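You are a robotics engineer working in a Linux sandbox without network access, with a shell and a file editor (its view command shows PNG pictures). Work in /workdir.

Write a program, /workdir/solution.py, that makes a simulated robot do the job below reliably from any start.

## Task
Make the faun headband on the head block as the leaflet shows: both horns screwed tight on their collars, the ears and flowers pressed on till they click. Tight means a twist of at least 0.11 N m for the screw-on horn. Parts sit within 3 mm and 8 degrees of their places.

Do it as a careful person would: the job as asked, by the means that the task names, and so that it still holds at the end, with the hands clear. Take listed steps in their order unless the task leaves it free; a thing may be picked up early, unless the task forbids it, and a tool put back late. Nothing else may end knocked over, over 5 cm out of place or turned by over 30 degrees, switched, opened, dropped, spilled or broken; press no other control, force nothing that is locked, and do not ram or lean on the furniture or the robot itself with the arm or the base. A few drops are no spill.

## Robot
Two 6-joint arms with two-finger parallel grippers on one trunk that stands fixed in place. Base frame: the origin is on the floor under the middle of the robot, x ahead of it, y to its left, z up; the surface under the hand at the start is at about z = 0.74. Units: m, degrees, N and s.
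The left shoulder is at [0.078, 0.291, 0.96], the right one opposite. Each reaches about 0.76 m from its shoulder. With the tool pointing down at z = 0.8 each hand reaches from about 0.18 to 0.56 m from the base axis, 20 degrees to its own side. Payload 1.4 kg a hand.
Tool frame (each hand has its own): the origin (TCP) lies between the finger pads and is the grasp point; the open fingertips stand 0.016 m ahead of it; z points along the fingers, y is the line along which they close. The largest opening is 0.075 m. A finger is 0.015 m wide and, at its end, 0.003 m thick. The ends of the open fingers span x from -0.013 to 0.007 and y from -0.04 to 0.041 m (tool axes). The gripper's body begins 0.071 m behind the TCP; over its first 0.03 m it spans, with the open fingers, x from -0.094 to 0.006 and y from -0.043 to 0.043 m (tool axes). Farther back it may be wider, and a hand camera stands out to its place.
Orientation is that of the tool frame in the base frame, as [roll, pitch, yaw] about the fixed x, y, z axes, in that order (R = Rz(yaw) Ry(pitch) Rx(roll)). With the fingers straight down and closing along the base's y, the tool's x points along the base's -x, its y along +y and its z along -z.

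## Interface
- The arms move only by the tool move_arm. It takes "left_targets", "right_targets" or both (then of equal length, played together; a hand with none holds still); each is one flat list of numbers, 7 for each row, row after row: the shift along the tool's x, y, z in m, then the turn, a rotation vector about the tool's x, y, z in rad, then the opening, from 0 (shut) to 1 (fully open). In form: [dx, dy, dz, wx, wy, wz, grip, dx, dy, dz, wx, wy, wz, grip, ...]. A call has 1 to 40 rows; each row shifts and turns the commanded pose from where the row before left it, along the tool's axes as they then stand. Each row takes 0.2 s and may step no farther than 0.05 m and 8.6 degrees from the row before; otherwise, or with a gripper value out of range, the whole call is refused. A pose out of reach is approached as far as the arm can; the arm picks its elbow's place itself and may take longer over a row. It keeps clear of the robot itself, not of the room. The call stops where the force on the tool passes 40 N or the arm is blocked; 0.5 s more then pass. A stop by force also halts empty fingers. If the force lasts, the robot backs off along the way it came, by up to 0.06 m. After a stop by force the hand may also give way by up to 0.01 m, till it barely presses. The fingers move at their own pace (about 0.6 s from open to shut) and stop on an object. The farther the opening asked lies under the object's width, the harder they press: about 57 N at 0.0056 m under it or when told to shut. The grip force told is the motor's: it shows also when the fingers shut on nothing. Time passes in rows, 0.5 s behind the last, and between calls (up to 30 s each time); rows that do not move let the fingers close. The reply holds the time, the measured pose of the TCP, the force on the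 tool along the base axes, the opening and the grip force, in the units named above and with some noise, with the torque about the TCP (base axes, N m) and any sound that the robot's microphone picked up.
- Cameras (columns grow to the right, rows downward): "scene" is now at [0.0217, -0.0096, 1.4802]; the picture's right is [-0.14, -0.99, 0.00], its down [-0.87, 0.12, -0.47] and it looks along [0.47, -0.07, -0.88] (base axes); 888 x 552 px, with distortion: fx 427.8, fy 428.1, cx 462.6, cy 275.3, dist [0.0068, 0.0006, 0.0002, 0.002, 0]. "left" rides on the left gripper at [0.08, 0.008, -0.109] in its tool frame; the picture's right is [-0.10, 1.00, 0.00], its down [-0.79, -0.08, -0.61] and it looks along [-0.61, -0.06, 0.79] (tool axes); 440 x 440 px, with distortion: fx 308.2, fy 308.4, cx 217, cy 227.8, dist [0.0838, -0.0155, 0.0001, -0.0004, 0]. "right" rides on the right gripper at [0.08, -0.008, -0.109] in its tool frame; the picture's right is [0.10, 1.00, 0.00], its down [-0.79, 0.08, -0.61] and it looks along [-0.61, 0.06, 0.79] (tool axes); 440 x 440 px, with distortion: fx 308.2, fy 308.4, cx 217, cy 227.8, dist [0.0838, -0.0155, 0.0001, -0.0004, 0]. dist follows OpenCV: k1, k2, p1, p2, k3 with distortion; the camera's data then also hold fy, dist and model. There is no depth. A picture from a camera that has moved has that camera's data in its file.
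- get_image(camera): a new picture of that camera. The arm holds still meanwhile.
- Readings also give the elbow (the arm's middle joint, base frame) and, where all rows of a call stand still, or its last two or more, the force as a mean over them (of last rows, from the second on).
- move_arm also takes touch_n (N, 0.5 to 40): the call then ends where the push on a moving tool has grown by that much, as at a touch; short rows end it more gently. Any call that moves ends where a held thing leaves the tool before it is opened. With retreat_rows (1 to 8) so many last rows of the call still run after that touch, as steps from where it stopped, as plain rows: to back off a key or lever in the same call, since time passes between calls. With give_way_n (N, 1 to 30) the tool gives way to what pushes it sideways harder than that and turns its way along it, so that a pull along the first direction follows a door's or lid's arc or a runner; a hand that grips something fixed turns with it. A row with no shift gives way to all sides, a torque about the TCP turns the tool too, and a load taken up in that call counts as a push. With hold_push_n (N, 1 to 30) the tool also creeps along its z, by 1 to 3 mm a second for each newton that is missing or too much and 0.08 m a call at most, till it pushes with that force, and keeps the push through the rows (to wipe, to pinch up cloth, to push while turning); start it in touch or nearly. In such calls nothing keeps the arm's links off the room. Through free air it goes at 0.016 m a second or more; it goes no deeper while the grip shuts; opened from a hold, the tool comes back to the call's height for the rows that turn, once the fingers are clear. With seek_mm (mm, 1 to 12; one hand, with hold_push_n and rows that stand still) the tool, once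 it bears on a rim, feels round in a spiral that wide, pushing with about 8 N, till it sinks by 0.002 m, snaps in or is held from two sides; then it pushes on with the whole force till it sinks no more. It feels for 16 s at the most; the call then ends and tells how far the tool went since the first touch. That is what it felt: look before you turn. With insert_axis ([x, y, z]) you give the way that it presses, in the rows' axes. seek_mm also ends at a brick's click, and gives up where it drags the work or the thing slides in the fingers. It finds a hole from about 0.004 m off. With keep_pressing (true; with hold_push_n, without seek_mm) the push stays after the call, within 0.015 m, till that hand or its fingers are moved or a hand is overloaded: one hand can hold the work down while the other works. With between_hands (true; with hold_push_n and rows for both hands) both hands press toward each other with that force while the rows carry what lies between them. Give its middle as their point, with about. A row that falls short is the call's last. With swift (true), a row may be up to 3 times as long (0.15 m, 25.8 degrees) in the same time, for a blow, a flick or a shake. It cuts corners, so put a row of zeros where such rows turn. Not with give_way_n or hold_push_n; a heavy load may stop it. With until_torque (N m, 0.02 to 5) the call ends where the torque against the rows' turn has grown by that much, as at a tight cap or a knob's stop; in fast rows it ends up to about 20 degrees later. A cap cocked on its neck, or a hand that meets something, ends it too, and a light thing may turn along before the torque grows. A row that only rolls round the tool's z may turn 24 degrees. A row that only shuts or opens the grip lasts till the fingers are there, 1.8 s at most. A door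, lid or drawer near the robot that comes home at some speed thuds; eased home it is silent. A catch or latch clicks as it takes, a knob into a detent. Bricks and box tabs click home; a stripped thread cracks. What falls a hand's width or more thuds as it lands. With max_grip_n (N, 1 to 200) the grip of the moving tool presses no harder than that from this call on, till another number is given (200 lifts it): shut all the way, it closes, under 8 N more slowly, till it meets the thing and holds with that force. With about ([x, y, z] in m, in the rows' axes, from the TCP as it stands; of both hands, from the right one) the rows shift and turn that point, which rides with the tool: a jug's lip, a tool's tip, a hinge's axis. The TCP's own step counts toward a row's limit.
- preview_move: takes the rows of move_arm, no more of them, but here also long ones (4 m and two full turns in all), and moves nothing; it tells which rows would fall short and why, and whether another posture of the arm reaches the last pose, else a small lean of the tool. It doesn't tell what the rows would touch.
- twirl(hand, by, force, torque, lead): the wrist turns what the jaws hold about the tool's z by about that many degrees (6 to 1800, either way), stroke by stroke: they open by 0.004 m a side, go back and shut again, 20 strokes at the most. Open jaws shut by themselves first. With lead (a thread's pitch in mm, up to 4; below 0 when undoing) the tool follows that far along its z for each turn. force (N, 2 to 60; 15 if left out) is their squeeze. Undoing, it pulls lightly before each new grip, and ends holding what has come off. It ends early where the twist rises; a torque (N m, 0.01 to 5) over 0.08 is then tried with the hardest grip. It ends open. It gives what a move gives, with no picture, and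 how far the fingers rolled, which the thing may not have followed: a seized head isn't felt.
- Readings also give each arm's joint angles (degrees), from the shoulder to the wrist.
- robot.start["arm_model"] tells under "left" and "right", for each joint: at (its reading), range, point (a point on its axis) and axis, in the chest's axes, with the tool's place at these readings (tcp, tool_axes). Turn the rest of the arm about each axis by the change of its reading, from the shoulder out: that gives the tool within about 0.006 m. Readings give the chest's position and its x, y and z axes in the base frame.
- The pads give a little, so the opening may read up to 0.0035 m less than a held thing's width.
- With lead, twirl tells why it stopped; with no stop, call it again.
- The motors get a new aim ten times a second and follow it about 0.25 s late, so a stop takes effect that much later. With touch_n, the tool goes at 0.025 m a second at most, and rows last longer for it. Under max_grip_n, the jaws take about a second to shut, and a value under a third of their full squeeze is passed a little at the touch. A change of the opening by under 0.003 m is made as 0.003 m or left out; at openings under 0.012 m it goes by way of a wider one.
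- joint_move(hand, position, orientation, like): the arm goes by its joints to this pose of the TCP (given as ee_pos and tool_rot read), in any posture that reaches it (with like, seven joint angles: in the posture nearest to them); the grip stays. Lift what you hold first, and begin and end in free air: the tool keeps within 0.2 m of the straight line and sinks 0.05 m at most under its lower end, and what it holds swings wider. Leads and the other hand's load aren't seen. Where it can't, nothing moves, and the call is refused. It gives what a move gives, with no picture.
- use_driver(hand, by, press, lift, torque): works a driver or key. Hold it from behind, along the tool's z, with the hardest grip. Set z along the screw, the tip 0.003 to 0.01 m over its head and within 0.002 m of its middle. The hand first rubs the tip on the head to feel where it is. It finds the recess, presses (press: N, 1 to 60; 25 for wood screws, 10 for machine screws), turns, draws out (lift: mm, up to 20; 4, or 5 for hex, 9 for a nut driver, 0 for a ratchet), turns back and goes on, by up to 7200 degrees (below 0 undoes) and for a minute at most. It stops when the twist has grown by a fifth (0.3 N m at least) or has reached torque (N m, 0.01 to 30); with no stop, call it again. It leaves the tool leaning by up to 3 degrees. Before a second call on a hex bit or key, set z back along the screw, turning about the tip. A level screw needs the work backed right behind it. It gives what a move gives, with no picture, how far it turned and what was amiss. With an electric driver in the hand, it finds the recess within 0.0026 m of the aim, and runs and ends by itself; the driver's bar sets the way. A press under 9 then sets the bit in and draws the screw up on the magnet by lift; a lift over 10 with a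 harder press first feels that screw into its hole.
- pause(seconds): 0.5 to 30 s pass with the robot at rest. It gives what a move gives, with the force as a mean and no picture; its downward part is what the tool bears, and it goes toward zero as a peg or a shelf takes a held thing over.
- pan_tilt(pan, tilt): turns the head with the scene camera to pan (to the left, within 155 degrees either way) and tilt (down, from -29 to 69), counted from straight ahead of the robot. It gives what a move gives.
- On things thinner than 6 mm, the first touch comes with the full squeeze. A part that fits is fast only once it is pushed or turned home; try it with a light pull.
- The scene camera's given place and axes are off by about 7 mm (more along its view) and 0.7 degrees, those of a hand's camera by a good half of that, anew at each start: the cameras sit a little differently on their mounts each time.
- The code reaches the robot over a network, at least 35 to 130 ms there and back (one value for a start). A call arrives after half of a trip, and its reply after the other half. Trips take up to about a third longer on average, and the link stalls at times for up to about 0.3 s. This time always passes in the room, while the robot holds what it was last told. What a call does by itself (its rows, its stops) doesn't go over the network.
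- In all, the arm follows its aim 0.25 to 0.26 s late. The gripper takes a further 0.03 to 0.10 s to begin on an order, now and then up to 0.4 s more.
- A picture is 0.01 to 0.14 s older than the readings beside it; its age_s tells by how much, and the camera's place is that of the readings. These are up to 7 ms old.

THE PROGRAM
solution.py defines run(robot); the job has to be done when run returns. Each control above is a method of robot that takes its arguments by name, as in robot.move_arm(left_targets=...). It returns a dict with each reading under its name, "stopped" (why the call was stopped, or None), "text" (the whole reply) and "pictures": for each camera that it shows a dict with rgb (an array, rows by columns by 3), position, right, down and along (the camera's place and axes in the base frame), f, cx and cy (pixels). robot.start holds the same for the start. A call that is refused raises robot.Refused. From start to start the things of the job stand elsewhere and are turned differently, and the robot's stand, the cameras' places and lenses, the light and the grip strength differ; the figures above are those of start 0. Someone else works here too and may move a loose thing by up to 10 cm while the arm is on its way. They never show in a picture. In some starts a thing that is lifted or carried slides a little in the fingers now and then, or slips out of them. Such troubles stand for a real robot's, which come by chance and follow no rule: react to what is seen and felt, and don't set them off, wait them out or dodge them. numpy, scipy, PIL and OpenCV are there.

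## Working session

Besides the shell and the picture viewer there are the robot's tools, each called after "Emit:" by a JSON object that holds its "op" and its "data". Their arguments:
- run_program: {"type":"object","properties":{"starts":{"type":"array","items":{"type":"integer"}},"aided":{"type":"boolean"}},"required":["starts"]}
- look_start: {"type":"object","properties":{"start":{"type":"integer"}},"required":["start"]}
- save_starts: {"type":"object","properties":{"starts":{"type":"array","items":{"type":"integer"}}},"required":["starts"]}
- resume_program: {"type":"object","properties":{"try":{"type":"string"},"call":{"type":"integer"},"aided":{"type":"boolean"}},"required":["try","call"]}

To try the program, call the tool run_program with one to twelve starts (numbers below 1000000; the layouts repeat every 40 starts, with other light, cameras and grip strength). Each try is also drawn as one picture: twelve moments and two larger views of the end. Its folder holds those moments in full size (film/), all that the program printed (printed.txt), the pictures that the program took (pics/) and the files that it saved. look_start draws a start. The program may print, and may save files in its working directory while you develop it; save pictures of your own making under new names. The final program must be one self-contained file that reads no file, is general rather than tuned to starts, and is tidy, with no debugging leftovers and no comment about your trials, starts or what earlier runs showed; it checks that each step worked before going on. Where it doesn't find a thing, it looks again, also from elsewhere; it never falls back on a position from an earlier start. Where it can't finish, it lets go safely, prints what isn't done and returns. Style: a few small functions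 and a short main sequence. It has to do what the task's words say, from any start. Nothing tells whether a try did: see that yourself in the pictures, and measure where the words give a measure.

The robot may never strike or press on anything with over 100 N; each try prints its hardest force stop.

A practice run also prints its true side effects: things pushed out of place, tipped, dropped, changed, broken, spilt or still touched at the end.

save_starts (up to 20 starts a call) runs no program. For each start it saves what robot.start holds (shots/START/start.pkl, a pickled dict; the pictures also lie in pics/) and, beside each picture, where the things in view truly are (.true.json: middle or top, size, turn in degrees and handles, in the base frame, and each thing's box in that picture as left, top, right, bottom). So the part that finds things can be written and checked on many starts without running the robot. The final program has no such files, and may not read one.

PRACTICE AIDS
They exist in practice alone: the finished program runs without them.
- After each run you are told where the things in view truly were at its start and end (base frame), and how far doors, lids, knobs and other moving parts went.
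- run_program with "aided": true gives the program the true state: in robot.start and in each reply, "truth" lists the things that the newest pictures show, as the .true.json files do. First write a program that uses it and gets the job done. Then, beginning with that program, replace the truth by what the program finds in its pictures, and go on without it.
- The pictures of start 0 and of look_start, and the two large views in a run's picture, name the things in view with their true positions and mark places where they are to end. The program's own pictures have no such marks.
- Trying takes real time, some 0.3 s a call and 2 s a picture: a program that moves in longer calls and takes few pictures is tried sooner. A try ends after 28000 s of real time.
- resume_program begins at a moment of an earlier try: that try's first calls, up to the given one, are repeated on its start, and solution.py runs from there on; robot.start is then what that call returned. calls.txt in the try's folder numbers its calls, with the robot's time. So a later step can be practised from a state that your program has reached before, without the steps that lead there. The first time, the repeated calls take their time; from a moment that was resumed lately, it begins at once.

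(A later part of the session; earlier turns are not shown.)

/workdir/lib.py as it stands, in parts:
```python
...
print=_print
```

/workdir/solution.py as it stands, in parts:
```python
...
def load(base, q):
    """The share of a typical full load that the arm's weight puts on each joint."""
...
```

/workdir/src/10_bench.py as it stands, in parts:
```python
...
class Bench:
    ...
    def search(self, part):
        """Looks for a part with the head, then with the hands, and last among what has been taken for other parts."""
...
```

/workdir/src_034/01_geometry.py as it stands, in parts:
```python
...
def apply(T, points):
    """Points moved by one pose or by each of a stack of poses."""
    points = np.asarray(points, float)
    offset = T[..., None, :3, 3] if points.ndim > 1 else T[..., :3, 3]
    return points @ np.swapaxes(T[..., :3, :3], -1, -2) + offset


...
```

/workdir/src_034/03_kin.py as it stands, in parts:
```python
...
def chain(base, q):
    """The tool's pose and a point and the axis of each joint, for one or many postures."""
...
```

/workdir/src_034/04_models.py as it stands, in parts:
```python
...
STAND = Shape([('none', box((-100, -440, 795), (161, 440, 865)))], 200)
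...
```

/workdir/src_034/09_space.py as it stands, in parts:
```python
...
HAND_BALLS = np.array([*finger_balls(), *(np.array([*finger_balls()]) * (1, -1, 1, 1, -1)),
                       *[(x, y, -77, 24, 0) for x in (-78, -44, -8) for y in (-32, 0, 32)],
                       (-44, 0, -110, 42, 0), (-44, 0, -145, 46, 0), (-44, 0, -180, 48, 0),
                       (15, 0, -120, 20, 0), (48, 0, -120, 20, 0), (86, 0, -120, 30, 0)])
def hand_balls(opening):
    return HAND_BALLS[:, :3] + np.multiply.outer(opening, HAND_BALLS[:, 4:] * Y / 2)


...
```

```bash
cd /workdir && cat src/10_bench.py src/11_plan.py
```

```text
# ---------------------------------------------------------------- looking and getting about

GAZES = np.array([downward(yaw, tilt, roll) for yaw in range(-120, 121, 15) for tilt in range(-30, 61, 15)
                  for roll in (-35, 0, 35)])


class Bench:
    """Both arms, the cameras and all that is known of the things in front of them."""

    def __init__(self, robot):
        self.robot, self.belief = robot, Belief()
        self.arms = [Arm(robot, self.belief, side) for side in ('left', 'right')]
        self.arms[0].other, self.arms[1].other = self.arms[::-1]
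        self.scene = Camera(self.belief, None, np.eye(4), spread(0.6, 7), 'scene')
        self.board = Frame(self.belief, None, shift((430, 0, 749)), spread(0, 0), BOARD)
        self.head = Frame(self.belief, self.board, np.eye(4), spread((0.05, 0.05, 0.3), (0.3, 0.3, 0.1)), HEAD)
        self.leaflet = Frame(self.belief, self.board, shift(500 * X), spread(0, 0), LEAFLET)
        self.parts = kit(self.head)
        self.band, self.target = self.parts[0], np.eye(4)

    def solids(self, *without):
        things = [self.board, self.head, self.leaflet, *self.arms, *(part for part in self.parts if part.found)]
        links = [link for arm in self.arms if arm not in without for link in arm.links(arm.q)]
        fixed = [(STAND, np.eye(4)), (NEIGHBOURS, self.board.pose)]
        return [(thing.shape, thing.pose) for thing in things if thing not in without] + links + fixed

    def space(self, *without):
        return Space(self.board.pose, self.solids(*without))

    def held(self, arm):
        return next((part for part in self.parts if part.parent is arm), None)

    def idle(self):
        return [arm for arm in self.arms if not self.held(arm)]

    def go(self, arm, target, opening=None):
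        """Takes the tool to a pose by a clear way, with the other arm parked unless it holds something."""
        self.target = target
        if arm.other in self.idle():
            self.park(arm.other)
        part = self.held(arm)
        carried = apply(part.state, part.shape.skin[::len(part.shape.skin) // 150 + 1]) if part else np.zeros((0, 3))
        space = self.space(arm, part)
        if opening is not None and space.clearance(arm, arm.q[None], opening)[0] > 5:
            arm.fingers(opening)
        arm.follow(space.route(arm, posture(arm.base, target), carried), 0.7 if part else 1.0)
        arm.aim_known = False
        if np.linalg.norm((arm.pose - target)[:3, 3]) > 25:
            raise Trouble(f'the {arm.name} arm fell short')
        if opening is not None:
            arm.fingers(opening)

    def park(self, arm):
        goal = np.radians([55 * arm.sign, 0, 90, 75, 0, 0])
        if abs(goal - arm.q).max() > 0.1:
            arm.follow(self.space(arm).route(arm, goal, np.zeros((0, 3))))

    def picture(self, camera):
        return self.robot.get_image(camera=camera.name)['pictures'][camera.name]

    def look(self, camera):
        return self.study(View(self.picture(camera), camera))

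    def look_with_both(self):
        return [self.look(arm.camera) for arm in self.arms]

    def study(self, view):
        """Fits all that a picture shows. The view's `shares` tell how well each thing was met."""
        view.balance(self.solids())
        near = [part for part in self.parts if part.found and (view.camera is self.scene or np.linalg.norm(part.centre - view.eye) < 400)]
        for thing in [self.head, self.board, *sorted(near, key=lambda part: part.parent is self.board)]:
            if thing.parent is self.board and thing is not self.head:
                thing.loosen(1, 0.3)
                self.bed(thing)
            if (share := self.fit(view, thing)) is not None:
                view.shares[thing] = share
        return view

    def fit(self, view, thing):
        """Fits one thing. The head block, the band and a held part count as moved only if that fits clearly better."""
        held, others = thing.parent in self.arms and view.camera is thing.parent.camera, self.solids(thing)
        if held or self.head in (thing, thing.parent):
            least = 0.75 if held else 0.65
            share = view.fit(thing, others, least)
            if share is None or share >= least:
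                return share
            states, cov, least = self.belief.states(), self.belief.cov.copy(), max(share + 0.08 * held, 0.5)
            (thing.slide if held else self.jostle)(1.5)
            if (moved := view.fit(thing, others, least) or 0) >= least or share < 0.5:
                return moved
            self.belief.cov = cov
            self.belief.correct(states, np.zeros(len(cov)))
        return view.fit(thing, others)

    def jostle(self, times=1):
        """Allows for the head block having given way to a touch, and the band within the play of its rests."""
        self.head.loosen(*times * np.array([(0.03, 0.03, 0.4), (0.3, 0.3, 0.02)]), np.zeros(3))
        if self.band.parent is self.head:
            self.band.loosen(*times * np.array([(0.4, 1.5, 0.5), (0.4, 0.4, 0.3)]), np.zeros(3))
            for k, play in ((0, 0.015), (2, 0.01), (3, 0.7), (4, 1.5), (5, 0.8)):
                self.belief.measure(self.band.slope_from(self.head)[k], -to_twist(self.band.offset)[k], play)

    def bed(self, part):
        """Uses the fact that a part lying about touches the board or the table."""
        points = apply(part.state, part.shape.skin)
        heights = points[:, 2] + BOARD_THICK * (abs(points[:, :2]) > BOARD_HALF).any(1)
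        k, up = heights.argmin(), part.state[2, :3]
        slope = np.r_[np.cross(part.shape.skin[k], up), up] @ part.slope_from(self.board)
        if abs(heights[k]) < 3:
            self.belief.measure(slope, -heights[k], 0.6)

    def viewpoint(self, arm, target, known=(), distance=(190, 240, 300, 370, 450), subject=None, busy=()):
        """The cheapest tool pose with a free sight of a point, from another side than the `known` eyes.

        It leaves room for the other arm to take the `busy` postures.
        """
        tools = np.concatenate([shift(target) @ GAZES @ shift(-apply(arm.camera.state, (0, -0.2 * far, far))) for far in distance])
        q = posture(arm.base, tools)
        tools, q = tools[arm.slack(q) > 8], q[arm.slack(q) > 8]
        for other in busy:
            roomy = distances(arm.spine(q), arm.other.spine(other[None])).min((1, 2)) > 175
            tools, q = tools[roomy], q[roomy]
        rays = apply(tools, arm.camera.state[:3, 3]) - target
        cost = np.linalg.norm(rays, axis=1) / 40 + np.linalg.norm(q - arm.q, axis=1)
        cost -= 6 * unit(rays)[:, 2] * (target[2] < self.board.pose[2, 3] + 50)
        for eye in known:
            cost += 10 * (unit(rays) @ unit(eye - target)) ** 4
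        space = Space(self.board.pose, self.solids(*self.idle()) + arm.other.solids(busy))
        solids = self.solids(*self.idle(), subject)
        for k in np.argsort(cost):
            eye, sight = target + rays[k], np.r_[np.eye(3), -np.eye(3)] * 6 - rays[k]
            if space.clearance(arm, q[k:k + 1], FULL_OPENING, enough=25)[0] >= 25:
                first = np.min([shape.hit(apply(inverse(T), eye), sight @ T[:3, :3])[0] for shape, T in solids], axis=0)
                if (first > 0.93).sum() >= 5:
                    return cost[k], tools[k]
        return NEVER, None

    def peer(self, target, known=(), arms=None, **options):
        """Looks at a point with the hand that suits best, or with the head if no hand has a free sight."""
        choices = [(*self.viewpoint(arm, target, known, **options), arm) for arm in arms or self.idle()]
        cost, tool, arm = min(choices, key=lambda choice: choice[0], default=(NEVER, None, None))
        if cost == NEVER:
            return self.look(self.scene)
        with suppress(Trouble):
            self.go(arm, tool, FULL_OPENING)
        return self.look(arm.camera)

    def find_board(self):
        """Finds the head block, and with it the board, in the head camera's picture."""
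        for tilt in (56, 48, 64):
            self.robot.pan_tilt(pan=0, tilt=tilt)
            picture = self.picture(self.scene)
            self.scene.state = camera_pose(picture)
            view, height, shifts = View(picture, self.scene), TABLE + BOARD_THICK + 90, lattice((60, 60, 0), 3)
            ahead, finds = (abs(view.plane(height)[..., :2] - (450, 0)) < 300).all(-1), []
            for pixel in view.blobs(['head'], ahead, 50, 4):
                at = view.at_height(pixel, height) - 90 * Z
                scores = view.match(HEAD, [shift(at)], shifts, np.zeros_like(ahead))[0]
                finds.append(Find(scores.max(), None, shift(at + shifts[scores.argmax()])))
            for find in best(finds, 4):
                self.board.put(None, find.pose, (0.1, 0.1, 1.5), (8, 8, 2))
                view.balance(self.solids())
                if all((view.fit(thing, self.solids(thing)) or 0) >= 0.5 for thing in (self.head, self.board)):
                    return view
        raise Trouble('the head block is not in sight')

    def find_leaflet(self, view):
        """Finds the leaflet behind the board. If it is not made out, it counts as standing right at the board's edge."""
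        def fit_from(at, least=NEVER):
            self.leaflet.put(self.board, self.board.pose @ shift(at) @ turn(Y, 27), (0.1, 1, 2.5), (8, 8, 0.5))
            return view.fit(self.leaflet, self.solids(self.leaflet), least) or 0
        if fit_from(max(lattice((30, 60, 0), 15) + (200, 0, -BOARD_THICK), key=fit_from), 0.5) < 0.5:
            fit_from((165, 0, -BOARD_THICK))

    def find_parts(self, view):
        """Searches a picture for the parts whose places are not known: first the band, which may hide others."""
        for parts in ([self.band], self.parts):
            views, finds = [view.keep(self.solids())], []
            for kind in dict.fromkeys(part.kind for part in parts if not part.found):
                rough = [best(guesses(views, kind, at, 0.7 * kind.shape.radius + 5), 2) for at in leads(views[0], self.board.pose, kind)]
                finds += [refine(views, self.board.pose, find) for find in best(sum(rough, []), 8)]
            self.adopt([find._replace(score=find.score - 0.2 * find.kind.blunders_near(find.pose)) for find in finds])

    def adopt(self, finds):
        """Gives the best finds to the parts that are missing, one to a place. Twins get the seats on their sides."""
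        for score, kind, T in best(finds, len(finds)):
            part = next((part for part in self.parts if part.kind is kind and not part.found), None)
            rivals = [other for other in self.parts if other.found and other.overlaps(kind.shape, T)]
            if part and score > max([CONVINCING, *(other.found for other in rivals)]):
                for other in rivals:
                    other.found = 0
                part.found, part.shape, part.down = score, kind.shape, -T[2, :3]
                part.put(self.board, T, 3, 2.5)
        for a, b in itertools.combinations([part for part in self.parts if part.found and part.parent is self.board], 2):
            if a.kind is b.kind and (a.centre - b.centre)[1] * a.seat[1, 3] < 0:
                a.seat, b.seat = b.seat, a.seat

    def inspect(self, part):
        """Finds out from two sides where a loose part lies, and whether it is not rather one that looks alike."""
        at, views = part.centre, []
        for _ in range(2):
            views.append(self.peer(at, [view.eye for view in views], subject=part).keep(self.solids(part)))
        kinds = dict.fromkeys(other.kind for other in self.parts if not other.done and other.kind.resembles(part.kind))
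        rough = [find for kind in kinds for find in guesses(views, kind, ground(self.board.pose, at), 15 + kind.shape.radius / 5)]
        find, = best([refine(views, self.board.pose, find) for find in [Find(0, part.kind, part.pose), *rough]], 1)
        part.found = 0
        if find.score > 2 * CONVINCING:
            min((other for other in self.parts if other.kind is find.kind and not other.done), key=lambda other: other.found).found = 0
        self.adopt([find])
        if not part.found:
            part.kind.blunders.append(at)
            raise Trouble('it is not where it was')

    def search(self, part):
        """Looks for a part with the head, then with the hands, and last among what has been taken for other parts."""
        for arm in self.arms:
            self.park(arm)
        view = self.look(self.scene)
        for other in self.parts:
            if other.parent is self.board and view.denies(other):
                other.found = 0
        self.find_parts(view)
        for x, y in ((130, 0), (60, 130), (60, -130), (-150, 0), (100, 330), (100, -330), (-120, 300), (-120, -300)):
            if not part.found:
                self.find_parts(self.peer(apply(self.board.pose, (x, y, 15)), distance=(300, 370)))
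        for other in sorted(self.parts, key=lambda other: not other.kind.resembles(part.kind)):
            if not part.found and other.found and other.parent is self.board:
                with suppress(Trouble):
                    self.inspect(other)
        if not part.found:
            raise Trouble('it is nowhere to be seen')

    def calibrate(self, arm):
        """Learns where the camera sits on the hand, then how far the joints are off, from views of the board."""
        for opening in (15, FULL_OPENING):
            arm.fingers(opening)
            View(self.picture(arm.camera), arm.camera).fit(arm, [])
        eyes = []
        for x, y, distance in ((0, 0, 400), (0, 60, 360), (0, 0, 300), (-60, 300, 300), (60, 220, 300), (0, 40, 260), (0, 0, 260)):
            target = apply(self.board.pose, (x, y * arm.sign, 170 if y < 100 else 30))
            eyes.append(self.peer(target, eyes[-2:], [arm], distance=[distance]).eye)

    def survey(self):
        for arm in self.arms:
            arm.take_aim()
            arm.follow([np.r_[arm.q[0], np.radians([0, 90, 75]), arm.q[4:]]])
            self.park(arm)
        view = self.find_board()
        self.find_leaflet(view)
        self.find_parts(view)
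        for arm in self.arms:
            self.calibrate(arm)
        nouns = [part.noun for part in self.parts]
        self.parts.sort(key=lambda part: (nouns.index(part.noun), -part.seat[1, 3]))


# ---------------------------------------------------------------- choosing grasps

Leg = namedtuple('Leg', 'arm grasp end where')


def apart(tools, tool):
    """How far the hand has to move between tool poses."""
    corners = box((-60, -40, -60), (20, 40, 0))
    return np.linalg.norm(apply(tools, corners) - apply(tool, corners), axis=-1).mean(-1)


class Planner:
    """Finds the cheapest chain of grasps that takes a part to its seat, by way of the table or the other hand."""

    def __init__(self, bench, part, grasps=None):
        self.bench, self.part, self.grasps = bench, part, grasps or part.kind.grasps
        self.space = bench.space(part, *bench.arms)

    def costs(self, T, rise=LIFT, extra=0.0, space=None):
        """For each arm and grasp, the cost of taking or leaving the part at a pose."""
        tools = T @ self.grasps.tools
        costs = np.zeros((2, 1)) + self.grasps.risks + extra
        for tool in self.part.tried:
            costs += (6 - apart(tools, tool) / 15).clip(0)
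        for arm, cost in zip(self.bench.arms, costs):
            slack, gaps = np.full(len(cost), 90.0), np.full(len(cost), 7.0)
            for up, back, spare in ((0, 0, SPARE), (0, 12, SPARE), (0, BACK, SPARE), (rise, 0, 3)):
                left = np.flatnonzero(cost < NEVER)
                q = posture(arm.base, shift(up * Z) @ tools[left] @ shift(-back * Z))
                slack[left] = np.minimum(slack[left], arm.slack(q))
                q, left = q[slack[left] > 2], left[slack[left] > 2]
                clear = (space or self.space).clearance(arm, q, self.grasps.widths[left] + spare, enough=7, skim=5)
                gaps[left] = np.minimum(gaps[left], clear)
                cost[(gaps < 0.3) | (slack <= 2)] = NEVER
            cost += 8 / (gaps.clip(0) + 0.7) + 150 / slack.clip(2) ** 2
        return costs

    def seats(self):
        """The poses in which the part may be set on, and their costs. A horn needs room for its first turn."""
        part = self.part
        seats = [part.seat @ turn(Z, yaw) for yaw in (range(0, 360, 15) if part.kind.turns or part.shape is HORN else [0])]
        costs = np.array([self.costs(part.host.pose @ seat, part.stem + 15, self.grasps.fitting) for seat in seats])
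        if part.shape is HORN:
            costs = np.maximum.reduce([np.roll(costs, k, 0) for k in range(3)])
            costs[1:] = NEVER
        return seats, costs

    def spots(self):
        """Two free points of the board on either side."""
        for side in (1, -1):
            spots = apply(self.bench.board.pose, [(x, y * side, 0) for x in range(-100, 41, 20) for y in range(140, 381, 20)])
            free = self.space.tree.query(spots)[0].clip(None, min(self.part.shape.radius, 70) + 15)
            inward = np.linalg.norm(spots[:, :2] - (370, 150 * side), axis=1)
            for _ in range(2):
                spot = spots[(free - inward / 15).argmax()]
                free[np.linalg.norm(spots - spot, axis=1) < 70] = 0
                yield spot

    def rests(self):
        """Poses in which the part may be set down and stays as it is set."""
        part = self.part
        downs = [-Z, part.down] if part.shape is HORN else part.kind.downs[:part.kind.steady]
        for spot, down in itertools.product(self.spots(), downs):
            for T in part.kind.lying(down, spot, 30):
                feet = apply(inverse(self.bench.board.pose) @ T, part.shape.points)
                gap = self.space.tree.query(apply(T, part.shape.skin[::5]), distance_upper_bound=6)[0].min()
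                if gap > 6 and (abs(feet[feet[:, 2] < 4, :2]) < BOARD_HALF - 3).all():
                    yield T

    def refuge(self):
        """The lowest pose in which a badly held part can be left on the board."""
        part, arm = self.part, self.part.parent
        turned = GAZES @ part.state
        centres, lowest = apply(turned, part.shape.centre), apply(turned, part.shape.points)[..., 2].min(1)
        turned[:, :3, 3] -= np.c_[centres[:, :2], lowest]
        places = np.concatenate([shift(spot) @ turned for spot in self.spots()])
        q = posture(arm.base, places @ inverse(part.state))
        free = (arm.slack(q) > 15) & (self.space.clearance(arm, q, arm.opening + SPARE) > 1)
        if not free.any():
            raise Trouble('it cannot be set down')
        return places[free][apply(places[free], part.shape.centre)[:, 2].argmin()]

    def touch(self, extra=0.0):
        """The arm and the grasp that suit the part best where it is."""
        costs = self.costs(self.part.pose, 10, extra)
        if costs.min() == NEVER:
            raise Trouble('no hand reaches it')
        a, g = np.unravel_index(costs.argmin(), costs.shape)
        return self.bench.arms[a], self.grasps.tools[g], self.grasps.widths[g]

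    def first_grasp(self):
        try:
            arm, g, *_ = self.plan()[0]
        except Trouble:
            if self.part.parent in self.bench.arms:
                raise
            return Planner(self.bench, self.part, self.part.kind.askew).touch()
        return arm, self.grasps.tools[g], self.grasps.widths[g]

    def shoves(self):
        """The ways to push the part along the table with the shut fingertips: cost, arm, tool pose and direction."""
        part, board = self.part, self.bench.board.pose
        skin = apply(part.pose, part.shape.skin) - part.centre
        for way in all_round(45) @ board[:3, :3].T:
            end, in_line = part.centre + SHOVE * way, skin[abs(skin @ np.cross(way, Z)) < 10]
            now, then = abs(apply(inverse(board), [part.centre, end])[:, :2])
            blocked = self.space.gap(skin[None] + end + 4 * Z, np.zeros(len(skin)), 2, 1)[0] < 1
            if blocked or (then > np.maximum(now + 1, BOARD_HALF)).any():
                continue
            tips = touches(part.centre + ((in_line @ way).min() - 8) * way - 2 * Z)
            pusher = Planner(self.bench, part, part.kind.unhindered((inverse(part.pose) @ tool, *rest) for tool, *rest in tips))
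            with suppress(Trouble):
                arm, tool, _ = pusher.touch(sum(pusher.costs(shift(far * way) @ part.pose, 10) for far in (SHOVE / 2, SHOVE + 8)))
                grasping = min(self.costs(shift(SHOVE * way) @ part.pose).min(), 30)
                yield grasping + np.linalg.norm(then - (0, 230)) / 30, arm, tool, way

    def meetings(self):
        """Poses in the air in which the part may pass from hand to hand. A flower needs that only if it is upside down."""
        if self.part.kind.turns and self.part.pose[2, 2] > -0.5:
            return []
        x, y, z = self.bench.board.pose[:3, 3]
        at = np.clip(x, 370, 440), y - np.copysign(130, y), z + 230
        return [pose(R, at - R @ self.part.shape.centre) for R in Rotation.random(250, random_state=0).as_matrix()]

    def regrasps(self, totals, stations):
        """For each station the costs after passing it, and for each grasp the one before."""
        for T, costs, where in stations:
            arrive = totals + costs
            if where == 'table':
                yield arrive.min() + costs + 3, np.broadcast_to(arrive.argmin(), totals.shape), T, where
            for giver, cost in enumerate(arrive if where == 'air' else []):
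                held = np.flatnonzero(cost < NEVER)
                if len(held):
                    passed = cost[held, None] + self.part.kind.crowding[held]
                    reached = passed.min(0) + costs + 8
                    reached[giver] = NEVER
                    yield reached, np.tile(held[passed.argmin(0)] + giver * len(cost), (2, 1)), T, where

    def beginnings(self, keep):
        """The costs of the first grasps: the present one if it is kept, else any new one."""
        part, holds = self.part, np.array([self.part.parent is arm for arm in self.bench.arms])
        if keep:
            grasp = (apart(self.grasps.tools, inverse(part.state)) + abs(self.grasps.widths - part.parent.opening)).argmin()
            self.grasps = self.grasps._replace(tools=self.grasps.tools.copy())
            self.grasps.tools[grasp] = inverse(part.state)
            return np.where(np.outer(holds, np.arange(len(self.grasps.tools)) == grasp), 0, NEVER)
        if holds.any():
            return self.costs(part.pose, 0, np.where(holds, NEVER, 0)[:, None], self.bench.space(part, part.parent.other))
        return self.costs(part.pose)

    def plan(self, keep=False):
        """The legs of the best way."""
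        arms, totals, (seats, endings) = self.bench.arms, self.beginnings(keep), self.seats()
        ways, best, stations = np.full(totals.shape, None), (NEVER, []), None
        for count in range(4):
            seat, a, g = np.unravel_index((totals + endings).argmin(), endings.shape)
            if totals[a, g] + endings[seat, a, g] < best[0]:
                best = totals[a, g] + endings[seat, a, g], [*(ways[a, g] or []), Leg(arms[a], g, seats[seat], 'seat')]
            if best[0] < endings.min() + 10 + 8 * count or count == 3:
                break
            stations = stations or [*[(T, self.costs(T), 'table') for T in self.rests()],
                                    *[(T, self.costs(T, 0), 'air') for T in self.meetings()]]
            before = ways.copy()
            for reached, source, T, where in list(self.regrasps(totals, stations)):
                for a, g in np.argwhere(reached < totals):
                    came = np.unravel_index(source[a, g], totals.shape)
                    ways[a, g] = [*(before[came] or []), Leg(arms[came[0]], came[1], T, where)]
                totals = np.minimum(totals, reached)
        if not best[1]:
            raise Trouble('no grasp takes it to its seat')
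        return best[1]
```

```bash
cd /workdir && cat src/12_make.py src/13_run.py; cat mk.sh; cat t4.py; cat t8.py
```

```text
# ---------------------------------------------------------------- handling the parts

LIGHT_GRIP, FIRM_GRIP, TURNING_GAP = 10, 48, 48


class Maker(Bench):
    def approach(self, arm, part, tool, opening):
        self.go(arm, part.pose @ tool @ shift(-BACK * Z), opening)
        if not self.look(arm.camera).shows(part) and part.parent is self.board:
            raise Trouble('it is not where it was')
        arm.settle(part.pose @ tool @ shift(-BACK * Z), PAD, 4, 4, 2)
        arm.line(part.pose @ tool @ shift(-3 * Z))
        self.look(arm.camera)
        arm.settle(part.pose @ tool, PAD, (1, 1, 0.7), 2, 5)

    def pinch(self, arm, part, tool, width, force):
        self.approach(arm, part, tool, width + SPARE)
        arm.heard = ''
        arm.fingers(0, force)
        if not max(width - 7, 1) < arm.opening < width + 5:
            self.let_go(arm, width)
            raise Trouble('the fingers missed it')

    def grab(self, part, arm, tool, width):
        """Takes a part from the table or from the other hand."""
        giver = part.parent
        self.pinch(arm, part, tool, width, part.kind.squeeze)
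        part.go_with(arm, tool)
        part.presses = 0
        if giver is arm.other:
            self.let_go(giver)
            arm.line(arm.pose @ shift(-BACK * Z))
            self.park(giver)
        else:
            self.lift(arm, part)
        self.check_hold(arm, part)

    def pick_up(self, part):
        """Takes a part that lies about, or else pushes it to a roomier place."""
        self.inspect(part)
        try:
            grasp = Planner(self, part).first_grasp()
        except Trouble:
            if shoves := list(Planner(self, part).shoves()):
                self.shove(part, *min(shoves, key=lambda shove: shove[0])[1:])
            raise
        self.grab(part, *grasp)

    def shove(self, part, arm, tool, way):
        self.approach(arm, part, tool, 0)
        arm.line(shift((SHOVE + 8) * way) @ arm.pose, 0.1)
        part.put(self.board, shift(SHOVE * way) @ part.pose, 10, 5)
        arm.line(shift(5 * Z - 5 * way) @ arm.pose @ shift(-BACK * Z))

    def lift(self, arm, part):
        """Lifts a part, away from the table's edge where there is room for that."""
        inward = np.clip(-BOARD_HALF[0] - apply(inverse(self.board.pose), part.centre)[0], 0, LIFT) * X
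        raised = shift(LIFT * Z) @ arm.pose
        roomy = self.space(arm, part).clearance(arm, posture(arm.base, shift(inward) @ raised)[None], arm.opening)[0] > 7
        arm.line(shift(inward * roomy) @ raised)

    def let_go(self, arm, width=None):
        arm.fingers((width or arm.opening + 1.5) + SPARE)
        arm.line(arm.pose @ shift(-BACK * Z))

    def check_hold(self, arm, part):
        if arm.opening < 1:
            raise Trouble('it slipped out of the fingers')
        part.slide()
        self.look(arm.camera)

    def carry(self, arm, part):
        """Takes a held part to its seat, or to where it is gripped anew."""
        try:
            *_, end, where = Planner(self, part).plan(keep=True)[0]
        except Trouble:
            end, where = Planner(self, part).refuge(), 'table'
        {'seat': self.set_on, 'table': self.set_down, 'air': self.pass_on}[where](arm, part, end)

    def pass_on(self, arm, part, place):
        """Hands a part over, or sets it down if the other hand finds no hold on it."""
        self.go(arm, place @ inverse(part.state))
        self.check_hold(arm, part)
        self.peer(part.centre, [arm.camera.pose[:3, 3]], subject=part, busy=[arm.q])
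        try:
            grasp = Planner(self, part).first_grasp()
        except Trouble:
            self.set_down(arm, part, Planner(self, part).refuge())
        else:
            self.grab(part, *grasp)

    def set_down(self, arm, part, place):
        self.go(arm, shift(LIFT * Z) @ place @ inverse(part.state))
        self.check_hold(arm, part)
        arm.line(shift(-Z) @ place @ inverse(part.state), 0.15)
        part.ride_on(self.board)
        part.loosen(6, 2)
        part.tried.append(arm.pose)
        self.let_go(arm)

    def set_on(self, arm, part, seat):
        self.lower(arm, part, seat)
        if part.shape is HORN:
            self.first_turn(arm, part)
        self.leave(arm, part)

    def leave(self, arm, part):
        part.done = arm.clicked and bool(part.kind.top)
        part.ride_on(part.host)
        self.let_go(arm)
        part.done |= self.is_home(part) and not part.kind.proud

    def lower(self, arm, part, seat):
        """Lowers the held part onto its pin while the other hand watches, after a miss from another side."""
        def above(rise):
            return part.host.pose @ shift(rise * Z) @ seat @ inverse(part.state)
        self.go(arm, above(part.stem + 15))
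        self.check_hold(arm, part)
        tip = apply(part.host.pose @ seat, CROWN + 25 * Z if part is self.band else part.stem * Z)
        later = posture(arm.base, np.array([above(0), above(0) @ shift(-BACK * Z)]))
        eyes = [arm.camera.pose[:3, 3]]
        for attempt, aside in enumerate((0, -1.2, 1.2, 0, -2, 2)):
            if attempt in (0, 1, 3):
                eyes.append(self.peer(tip + 3 * attempt * Z, eyes, subject=part, busy=[arm.q, *later]).eye)
            arm.line(above(part.stem + 4), 0.15)
            for _ in range(3):
                self.look_with_both()
                before = arm.q
                if arm.settle(shift(aside * X) @ above(part.stem + 2), part.state[:3, 3]) and before is arm.q:
                    break
            if part.kind.top or attempt and part is not self.band:
                arm.push(part.state[:3, 3], 3 * self.footward(part, part.stem * Z), 56, -6.5 * Z, 2.3)
            if not part.kind.top:
                arm.line(above(part.kind.proud - 1), 0.08)
            if self.coax(arm, part):
                return
            arm.line(shift(6 * Z) @ arm.pose, 0.15)
            arm.line(above(part.stem + 8), 0.15)
            self.jostle()
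            self.check_hold(arm, part)
        raise Trouble('it does not go onto its pin')

    def has_gone_on(self, part):
        self.jostle()
        part.slide(0.5)
        self.look_with_both()
        return part.on_pin

    def coax(self, arm, part):
        """Tells whether a lowered part is on its pin. A flower that may be is pressed; an ear that is not quite is stirred on."""
        on = self.has_gone_on(part)
        if not part.kind.top:
            return on
        aside, height = np.linalg.norm(part.offset[:2, 3]), part.offset[2, 3]
        if part.kind.turns and aside < 4.5 and height < part.stem - 2:
            self.press(arm, part, 14, 19)
        elif not on and aside < 6.5 and height < part.stem - 1:
            self.press(arm, part)
        else:
            return arm.clicked or on
        return arm.clicked or self.has_gone_on(part)

    def footward(self, part, point):
        """The way from a point over a seat to the band's feet. Pushed along it, the band stays upright."""
        at = apply(self.band.offset @ part.seat, point)
        return self.head.pose[:3, :3] @ unit(at.clip((-8, -70, 0), (8, 70, 0)) - at)

    def press(self, arm, part, *forces):
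        """Stirs a held part lightly toward its pin, then pushes harder and harder till there is a click."""
        own, way = apply(part.state, 10 * Z), self.footward(part, 10 * Z)
        with suppress(Trouble):
            if not arm.clicked:
                arm.push(own, 3 * way, 20, -np.r_[part.offset[:2, 3].clip(-3, 3), 3], 2)
            for force in forces:
                if not arm.clicked:
                    arm.push(own, force * way)

    def press_anew(self, flower):
        """Takes hold again of a flower that has righted itself on its pin, and presses it."""
        arm, tool, width = Planner(self, flower).touch(flower.kind.grasps.fitting)
        flower.put(self.band, self.band.pose @ flower.seat @ turn(Z, yaw_of(flower.offset)) @ shift(1.7 * Z), 0.7, 0.5)
        self.pinch(arm, flower, tool, width, flower.kind.squeeze)
        flower.go_with(arm, tool)
        flower.tried.append(arm.pose)
        self.press(arm, flower, 14, 19, 25)
        if not (arm.clicked or self.has_gone_on(flower)):
            raise Trouble('it has come off its pin')
        self.leave(arm, flower)

    def poke(self, ear):
        """Presses an ear home with the shut fingertips, clear of its leaf. They draw it upright, since it clicks only so."""
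        top, grasps = ear.kind.top * Z, ear.kind.unhindered(touches(ear.kind.top * Z))
        inward = shift(-2.2 * np.sign(ear.seat[1, 3]) * Y)
        arm, tool, _ = Planner(self, ear, grasps._replace(tools=inward @ grasps.tools)).touch()
        self.go(arm, ear.pose @ shift(10 * Z) @ tool @ shift(-15 * Z), 0)
        self.look(arm.camera)
        arm.line(ear.pose @ shift(3 * Z) @ tool)
        self.look(arm.camera)
        arm.settle(ear.pose @ shift(2 * Z) @ tool, PAD, 1, 3, 5)
        own, way, arm.heard = apply(inverse(arm.pose) @ ear.pose, top + 2 * Z), unit(self.footward(ear, top) - 2 * Z), ''
        arm.line(shift(-3.5 * Z) @ arm.pose, 0.08)
        with suppress(Trouble):
            for force in (3, 14, 3, 17, 3, 22, 3, 28):
                aside = apply(self.band.pose @ ear.seat, top) - apply(arm.pose, own)
                if not arm.clicked and aside[2] < 4:
                    arm.push(own, force * way, 10, aside.clip(-3, 3) * (1, 1, 0))
        ear.done = arm.clicked
        ear.tried.append(arm.pose)
        arm.line(ear.pose @ shift(10 * Z) @ tool @ shift(-15 * Z))
        self.is_home(ear)

    def upright(self, horn):
        """A horn's seat as it is when the band stands straight."""
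        return self.band.pose @ turn(Y, -np.degrees(to_twist(self.band.offset)[1])) @ horn.seat

    def first_turn(self, arm, horn):
        """Starts the thread, so that the horn stays on when the fingers open."""
        self.park(arm.other)
        swings = np.array([turn(horn.pose[:3, 2], -degrees, horn.pose[:3, 3]) @ arm.pose for degrees in range(5, 91, 5)])
        free = np.minimum.accumulate(self.within_reach(arm, swings, self.space(arm, horn), 3))
        if free[0]:
            arm.follow(posture(arm.base, swings[free]), 0.6, -2 * Z)

    def within_reach(self, arm, tools, space, slack):
        """At which tool poses there is room for the hand to open and to draw back."""
        there, back = posture(arm.base, np.array([tools, tools @ shift(-BACK * Z)]))
        gaps = np.minimum(space.clearance(arm, there, TURNING_GAP), space.clearance(arm, back, TURNING_GAP))
        return (arm.slack(there) > slack) & (arm.slack(back) > 0) & (gaps > 3)

    def arc(self, horn):
        """The arm and the tool poses, in the seat's frame, of the longest swing round a horn."""
        space, arcs = self.space(horn, *self.arms), []
        for arm, tilt in itertools.product(self.arms, (78, 84, 90)):
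            tools = np.array([shift(19 * Z) @ downward(yaw, tilt) @ shift(-PAD) for yaw in range(130, -131, -5)])
            free = self.within_reach(arm, self.upright(horn) @ tools, space, 7)
            arcs += [(arm, tools[run[free[run]]]) for run in np.split(np.arange(len(tools)), np.flatnonzero(~free))]
        arm, tools = max(arcs, key=lambda arc: len(arc[1]))
        if len(tools) < 6:
            raise Trouble('there is no room to turn it')
        return arm, tools

    def straddle(self, arm, horn, tool):
        self.go(arm, self.band.pose @ horn.seat @ tool @ shift(-BACK * Z), TURNING_GAP)
        self.look(arm.camera)
        arm.line(self.band.pose @ horn.seat @ tool)
        self.look(arm.camera)

    def withstands(self, arm, horn, twist):
        """Turns a firmly held horn on, degree by degree. Tells whether it stood up to that twist, in N m."""
        start, (axis, at), before = arm.pose, horn.pose[:3, 2:].T, 0
        for degrees in range(1, 16):
            arm.follow([posture(arm.base, turn(axis, -degrees, at) @ start)], 0.3, -Z)
            if before + arm.torque[2] >= 2 * twist:
                return True
            before = arm.torque[2]
        return False

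    def stroke(self, arm, horn, tools, twist=0):
        """Swings a horn on with a light grip, or tries it with a twist. Tells whether it has proved tight."""
        arm.settle(self.band.pose @ horn.seat @ tools[0], PAD, 1.2, 2, 3)
        arm.fingers(0, FIRM_GRIP if twist else LIGHT_GRIP)
        if abs(arm.opening - 30) > 6:
            self.let_go(arm, TURNING_GAP - SPARE)
            self.is_home(horn)
            raise Trouble('the fingers missed it')
        path, start = posture(arm.base, self.upright(horn) @ tools), arm.pose
        if not twist:
            arm.follow(path[1:], 0.8, -3 * Z)
        elif self.withstands(arm, horn, twist):
            arm.send([arm.command(arm.q)])
            return True
        degrees = yaw_of(arm.pose @ inverse(start) @ turn(Z, 150)) - 150
        horn.state = horn.state @ turn(Z, degrees) @ shift(degrees / 360 * Z)
        horn.loosen((0.3, 0.3, 8), (0.2, 0.2, 0.3), np.zeros(3))
        self.jostle()
        arm.fingers(TURNING_GAP)
        arm.follow(path[np.linalg.norm(path - arm.q, axis=1).argmin()::-1])
        return False

    def has_arrived(self, arm, horn):
        """Looks how far a horn has stayed behind the fingers, and whether it now stands as it is to end."""
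        view, followed = View(self.picture(arm.camera), arm.camera), horn.state

        def share(lag):
            horn.state = followed @ turn(Z, lag)
            return view.fit(horn, self.solids(horn), NEVER) or 0
        low = horn.offset[2, 3] < 3.5
        shares = {lag: share(lag) - lag / 5000 for lag in (0, 20, 40, -yaw_of(horn.offset) % 360 * low)}
        if max(shares.values()) < 0.7:
            shares |= {lag: share(lag) - 0.1 for lag in range(60, 350, 25)}
        horn.state = followed @ turn(Z, max(shares, key=shares.get))
        self.study(view)
        return low and abs(yaw_of(horn.offset)) < 22

    def screw(self, horn):
        """Turns a horn down its thread, a millimetre a turn. The last swings end just past where it may get tight."""
        (arm, tools), stays, tight = self.arc(horn), 0, False
        self.straddle(arm, horn, tools[0])
        for _ in range(600 // len(tools) + 8):
            enough = int((yaw_of(horn.offset) + 25) % 360 + 30) // 5 if horn.offset[2, 3] < 2.5 else None
            self.stroke(arm, horn, tools[:enough])
            stays = stays + 1 if self.has_arrived(arm, horn) else 0
            if tight := stays > 0 and self.stroke(arm, horn, tools, max(0.34 - 0.04 * stays, 0.2)):
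                horn.put(self.band, self.band.pose @ horn.seat, (0.5, 0.5, 8), (0.3, 0.3, 1))
                break
        self.let_go(arm, TURNING_GAP - SPARE)
        horn.done = self.is_home(horn) and tight
        if not horn.done:
            raise Trouble('it does not get tight')

    def is_home(self, part):
        """Looks how a part sits, now that the hand is off it; in doubt, from other sides too."""
        part.loosen(2, 1.5)
        self.jostle()
        views = self.look_with_both()
        while len(views) < 4 and not (part.on_pin and any(view.shows(part) for view in views)):
            views.append(self.peer(part.centre, [view.eye for view in views], subject=part))
        if not part.done and not any(view.shows(part) for view in views):
            part.found = 0
        return bool(part.found and part.on_pin and part.offset[2, 3] < 2.5)

    def straighten(self):
        """Sets the band upright in its rests, by a horn."""
        band = self.band
        for horn in [part for part in self.parts if part.shape is HORN] * 3:
            self.peer(band.centre, [self.peer(band.centre, subject=band).eye], subject=band)
            if np.linalg.norm(apply(band.offset, CROWN) - CROWN) < 2.5:
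                return
            try:
                arm, tool, width = Planner(self, horn).touch()
                self.pinch(arm, horn, tool, width, LIGHT_GRIP)
                target = self.upright(horn) @ horn.offset @ tool
                arm.line(target, 0.1)
                arm.settle(target, PAD, tries=4)
                band.state = band.seat
                band.loosen((0.5, 3, 1), 0.5, np.zeros(3))
                self.let_go(arm)
            except Trouble:
                self.recover()
        raise Trouble('the headband does not stand straight')

    def advance(self, part):
        """Does the next thing that a part needs."""
        if not part.found:
            self.search(part)
        elif part.parent in self.arms:
            self.carry(part.parent, part)
        elif part.on_pin and part.shape is HORN:
            self.screw(part)
        elif part.on_pin and part.kind.top and part.presses < 2 and (part.kind.turns or abs(yaw_of(part.offset)) < 5):
            part.presses += 1
            (self.press_anew if part.kind.turns else self.poke)(part)
        elif part.parent is self.board:
            self.pick_up(part)
        else:
            self.grab(part, *Planner(self, part).first_grasp())

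    def recover(self):
        """Notes what the hands have lost, draws them out of tight places, and parks the empty ones."""
        for arm in self.arms:
            part = self.held(arm)
            if part and arm.opening < 1:
                part.ride_on(self.board)
                part.found, part = 0, None
            with suppress(Trouble):
                if part and (part.on_pin or arm.clicked):
                    self.leave(arm, part)
                elif part:
                    arm.line(shift(LIFT * Z) @ arm.pose)
                elif self.space(arm).clearance(arm, arm.q[None], arm.opening)[0] < 8:
                    self.let_go(arm)
        for arm in self.idle() * 2:
            with suppress(Trouble):
                self.park(arm)
        self.jostle()

    def fit_on(self, part):
        setbacks = 0
        for _ in range(50):
            if part.done:
                return
            try:
                self.advance(part)
            except Trouble as trouble:
                print(f'{part.name}: {trouble}')
                part.tried += [self.target, *(arm.pose for arm in self.arms)]
                self.recover()
                setbacks += 1
                if setbacks > 15:
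                    break
        raise Trouble(f'the {part.name} could not be fitted')

    def clear_away(self):
        """Sets down what the hands still hold and takes them out of the way."""
        for arm in self.arms:
            with suppress(Trouble):
                if part := self.held(arm):
                    self.set_down(arm, part, Planner(self, part).refuge())
                self.park(arm)


def run(robot):
    maker = Maker(robot)
    try:
        maker.survey()
        for part in maker.parts:
            maker.fit_on(part)
        maker.straighten()
        print('The faun headband is made.')
    except Trouble as trouble:
        print(f'Not finished: {trouble}. Still to fit:', ', '.join(part.name for part in maker.parts if not part.done) or 'nothing')
    maker.clear_away()
cd /workdir; cat src/*.py devtail.py $1 > solution.py
_run=run; _fit=Maker.fit_on
def _fit_on(s,p):
    try: _fit(s,p)
    except Exception as e:
        print('FAILED',repr(e)); say(_tb.format_exc()[-400:] if not isinstance(e,Trouble) else ''); s.recover(); s.clear_away()
        if p is s.band: raise
Maker.fit_on=_fit_on
def run(robot):
    try: _run(Spy(robot))
    except Cap: _print('TIMECAP')
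    except Exception: say(_tb.format_exc()); _print(_tb.format_exc()[-100:])
def run(robot):
    b=Maker(Spy(robot)); dice=np.random.default_rng(int(robot.start['left_ee_pos'][0]*1e4)); out=[]
    for arm in b.arms:
        arm.take_aim(); arm.follow([np.r_[arm.q[0], np.radians([0, 90, 75]), arm.q[4:]]]); b.park(arm)
    t0=_time.time()
    for arm in b.arms:
      arm.follow([posture(arm.base,shift((330,60*arm.sign,1000))@downward(-40*arm.sign,10))])
      for opening in (38,51,0):
        arm.fingers(opening)
        for k in range(40):
            if _time.time()-t0>420: break
            while True:
                T=shift((0,dice.uniform(-150,150),dice.uniform(752,775)))@downward(dice.uniform(-180,180),dice.uniform(0,40),dice.uniform(-180,180))
                xs=np.arange(330,160,-2.); q=posture(arm.base,np.array([shift(x*X)@T for x in xs])); r=arm.room(q,np.full(len(q),opening))
                i=np.argmax(r<22)
                if i and (arm.slack(q[i:i+25])>3).all() and xs[i]<260: break
            qs=np.vstack([np.linspace(posture(arm.base,arm.aim),posture(arm.base,shift((xs[i]+20,0,60))@T),8)[1:],q[i:i+32]]); last=arm.aim; rows=[]
            for T in chain(arm.base,qs)[0]:
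                st=to_twist(inverse(last)@T); last=T; rows+=[*st[3:]/1000,*st[:3],opening/75]
            try: text=robot.preview_move(**{arm.name+'_targets':[float(x) for x in rows]})['text']
            except robot.Refused as e: text='REFUSED '+str(e)
            out.append((opening,arm.name,arm.base,qs,text))
      b.park(arm)
    _pk.dump(out,open('probe.pkl','wb'))
    _print(len(out),out[0][-1][:300])
```

```bash
cd /workdir && cat src/*.py > solution.py && cat lib.py | head -40; export OMP_NUM_THREADS=1; python - <<'E'
import pickle,re,collections
for s in (18,22,31):
    out=pickle.load(open(f'runs/035_start{s}/probe.pkl','rb'))
    c=collections.Counter(re.sub(r'[\d.]+','N',o[-1])[:220] for o in out)
    print(s,len(out)); 
    for k,v in c.most_common(6): print('  ',v,repr(k))
E
```

```text
import glob,pickle,sys,time,os
exec(''.join(open(f).read() for f in sorted(glob.glob('/workdir/src/*.py')))+open('/workdir/devtail.py').read())
DEV.out='/workdir/v'
def rundir(r): return sorted(glob.glob('/workdir/runs/%s*'%r),key=len)[0]
def records(r):
    f=open(rundir(r)+'/rec.pkl','rb'); out=[]
    while True:
        try: out.append(pickle.load(f))
        except EOFError: return out
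class Replay:
    Refused=RuntimeError
    def __init__(s,r,first=0): s.rec=records(r); s.start=s.rec[0]; s.k=first
    def __getattr__(s,name):
        def f(**kw):
            s.k+=1; n,k,r=s.rec[s.k]; assert n==name,(s.k,n,name); return r
        return f
def at_call(r,call):
    """the state at the last look before this call, after studying it"""
    import re
    n=[int(m[2]) for m in re.finditer(r' c(\d+)\]  pic(\d+)',open(rundir(r)+'/log.txt').read()) if int(m[1])<=call][-1]
    b=Maker(Replay(r)); v=restore(b,f'{rundir(r)}/lk{n}.pkl'); return b,v,n
def named(b,name): return [p for p in b.parts if p.name==name][0]
print=_print
18 240
   41 'every row is in reach'
   10 "left hand would fall short: row N, N, N, N, N, N, N, N, N, N, N, N, N, N, N, N, N, N (row N: the arm would meet the robot's body; short by N m and N degrees; no clear posture reaches the last pose from here)"
   6 "left hand would fall short: row N, N, N, N, N, N, N, N, N, N, N, N, N, N, N, N, N (row N: the arm would meet the robot's body; short by N m and N degrees; no clear posture reaches the last pose from here; it does with th"
   6 "left hand would fall short: row N, N, N, N, N, N, N, N, N, N, N, N, N, N, N, N (row N: the arm would meet the robot's body; short by N m and N degrees; no clear posture reaches the last pose from here)"
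   6 "left hand would fall short: row N, N, N, N, N, N, N, N, N, N, N, N, N, N, N (row N: the arm would meet the robot's body; short by N m and N degrees; no clear posture reaches the last pose from here; it does with the tool"
   6 "right hand would fall short: row N (row N: the arm would meet the robot's body; short by N m and N degrees; no clear posture reaches the last pose from here; it does with the tool turned by [-N, N, N] degrees about the b"
22 240
   43 'every row is in reach'
   10 "left hand would fall short: row N, N, N, N, N, N, N, N, N, N, N, N, N, N, N, N, N (row N: the arm would meet the robot's body; short by N m and N degrees; no clear posture reaches the last pose from here)"
   6 "left hand would fall short: row N, N, N, N, N, N, N, N, N, N, N, N, N, N, N, N, N, N, N, N, N (row N: the arm would meet the robot's body; short by N m and N degrees; no clear posture reaches the last pose from here)"
   6 "right hand would fall short: row N, N, N, N, N, N, N, N, N, N, N, N, N, N, N, N, N (row N: the arm would meet the robot's body; short by N m and N degrees; no clear posture reaches the last pose from here)"
   6 "right hand would fall short: row N, N, N, N, N, N, N, N, N, N, N, N, N (row N: the arm would meet the robot's body; short by N m and N degrees; no clear posture reaches the last pose from here)"
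   5 "left hand would fall short: row N, N, N, N, N, N, N, N, N, N, N, N, N, N, N, N, N, N (row N: the arm would meet the robot's body; short by N m and N degrees; no clear posture reaches the last pose from here)"
31 240
   48 'every row is in reach'
   8 "right hand would fall short: row N, N, N, N, N, N, N, N, N, N, N, N, N, N, N, N, N (row N: the arm would meet the robot's body; short by N m and N degrees; no clear posture reaches the last pose from here)"
   7 "right hand would fall short: row N, N, N, N, N, N, N, N, N, N, N, N, N (row N: the arm would meet the robot's body; short by N m and N degrees; no clear posture reaches the last pose from here; it does with the tool turn"
   6 "left hand would fall short: row N, N, N, N, N, N, N, N, N, N, N, N, N, N, N, N (row N: the arm would meet the robot's body; short by N m and N degrees; no clear posture reaches the last pose from here)"
   6 "left hand would fall short: row N, N, N, N, N, N, N, N, N, N, N, N, N, N, N, N, N (row N: the arm would meet the robot's body; short by N m and N degrees; no clear posture reaches the last pose from here)"
   6 "right hand would fall short: row N, N, N, N, N, N, N, N, N, N, N, N, N, N (row N: the arm would meet the robot's body; short by N m and N degrees; no clear posture reaches the last pose from here; it does with the tool t"
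```

```bash
cd /workdir && export OMP_NUM_THREADS=1; cat > p1.py <<'E'
from lib import *
import re
D=[]
for s in (18,22,31):
    out=pickle.load(open(f'runs/035_start{s}/probe.pkl','rb'))
    for opening,name,base,qs,text in out:
        if 'every row' in text: D.append((s,opening,name,base,qs,None)); continue
        m=re.search(r'short: row ([\d, ]+) \(row (\d+): ([^;]*);',text)
        if not m: print(text[:150]); continue
        rows=[int(x) for x in m[1].split(',')]
        if 'body' not in m[3]: continue
        D.append((s,opening,name,base,qs,rows))
print(len(D))
def gaps(base,q,opening):
    balls=apply(chain(base,q)[0],hand_balls(opening))
    return np.linalg.norm(balls-balls.clip(STAND.points[0],STAND.points[-1]),axis=-1)-HAND_BALLS[:,3]
if __name__=='__main__':
  import collections
  by=collections.defaultdict(list); free=collections.defaultdict(list)
  for s,opening,name,base,qs,rows in D:
    if rows is None:
        g=gaps(base,qs[-1],opening); free[tuple(HAND_BALLS[g.argmin()].round().astype(int).tolist())].append(g.min()); continue
    first=rows[0]
    if first<9: continue
    g=gaps(base,qs[first-2],opening)
    by[tuple(HAND_BALLS[g.argmin()].round().astype(int).tolist())].append(g.min())
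  for k,v in sorted(by.items()): print(k,len(v),np.percentile(v,[0,10,50,90,100]).round(1))
  print('free')
  for k,v in sorted(free.items()): print(k,len(v),np.percentile(v,[0,10,50,90,100]).round(1))
E
python p1.py
```

```text
698
(-85, -13, -65, 15, -1) 31 [-4.7 -0.5  1.1  3.3  3.7]
(-85, 13, -65, 15, 1) 14 [-2.6 -0.5  1.3  2.4  4.5]
(-78, -32, -77, 24, 0) 70 [-17.8 -12.   -7.9  -1.6   1.8]
(-78, 32, -77, 24, 0) 57 [-15.6 -10.5  -7.    0.6   2. ]
(-64, -11, -49, 12, -1) 2 [-1.6 -1.4 -0.6  0.2  0.4]
(-64, 11, -49, 12, 1) 3 [1.2 1.4 2.2 2.2 2.2]
(-44, -32, -77, 24, 0) 3 [-18.9 -18.7 -18.1 -10.7  -8.8]
(-44, 32, -77, 24, 0) 2 [-18.3 -17.1 -12.2  -7.3  -6.1]
(-41, -8, -35, 9, -1) 1 [-0.3 -0.3 -0.3 -0.3 -0.3]
(-26, 4, -15, 5, 1) 2 [1.  1.1 1.5 1.9 2. ]
(-21, 3, -8, 4, 1) 1 [2. 2. 2. 2. 2.]
(-16, 3, -2, 3, 1) 1 [1.6 1.6 1.6 1.6 1.6]
(-15, 3, -8, 4, 1) 1 [3. 3. 3. 3. 3.]
(-8, -32, -77, 24, 0) 65 [-17.4 -15.5  -8.7  -3.5  -0.8]
(-8, 32, -77, 24, 0) 85 [-17.2 -14.7  -7.8  -1.5   2.3]
(0, -13, -65, 15, -1) 12 [-3.1 -0.5  0.2  1.4  1.5]
(0, 13, -65, 15, 1) 11 [-1.5 -0.9  0.4  2.9  3. ]
(1, -11, -49, 12, -1) 9 [-0.9 -0.1  1.2  2.2  2.2]
(1, 11, -49, 12, 1) 9 [-3.7 -0.9  0.8  1.3  2.3]
(2, -8, -35, 9, -1) 12 [-3.2 -1.4  0.   1.6  1.7]
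(2, 8, -35, 9, 1) 8 [-2.6 -1.7 -0.   0.8  1.9]
(4, -6, -24, 7, -1) 11 [0.1 0.2 1.6 2.1 2.4]
(4, 6, -24, 7, 1) 12 [-0.8 -0.4  1.3  2.7  4.5]
(5, -4, -15, 5, -1) 8 [-0.9  0.   1.6  2.2  2.2]
(5, -3, -8, 4, -1) 2 [1.2 1.4 1.9 2.4 2.5]
(5, 4, -15, 5, 1) 5 [0.4 0.4 1.8 2.1 2.2]
(86, 0, -120, 30, 0) 129 [-25.7 -21.  -12.5  -2.4   2.4]
free
(-8, -32, -77, 24, 0) 7 [-12.8 -10.8  -5.9  -1.5   1.7]
(-8, 32, -77, 24, 0) 12 [-8.3 -7.5 -4.5 -3.6  1.3]
(1, -11, -49, 12, -1) 1 [0.3 0.3 0.3 0.3 0.3]
(1, 11, -49, 12, 1) 1 [-0.1 -0.1 -0.1 -0.1 -0.1]
(2, -8, -35, 9, -1) 5 [0.  0.4 3.1 7.1 8.9]
(2, 8, -35, 9, 1) 7 [1.1 2.  4.2 7.5 8.7]
(4, -6, -24, 7, -1) 16 [-1.8  0.1  2.9  6.7  9.6]
(4, 6, -24, 7, 1) 5 [-0.5 -0.3  1.1  4.5  4.8]
(5, 4, -15, 5, 1) 1 [0.8 0.8 0.8 0.8 0.8]
(48, 0, -120, 20, 0) 10 [-3.9 -1.3  0.9  6.3 11.6]
(86, 0, -120, 30, 0) 67 [-16.7 -13.3   0.5   7.8   9.7]
```

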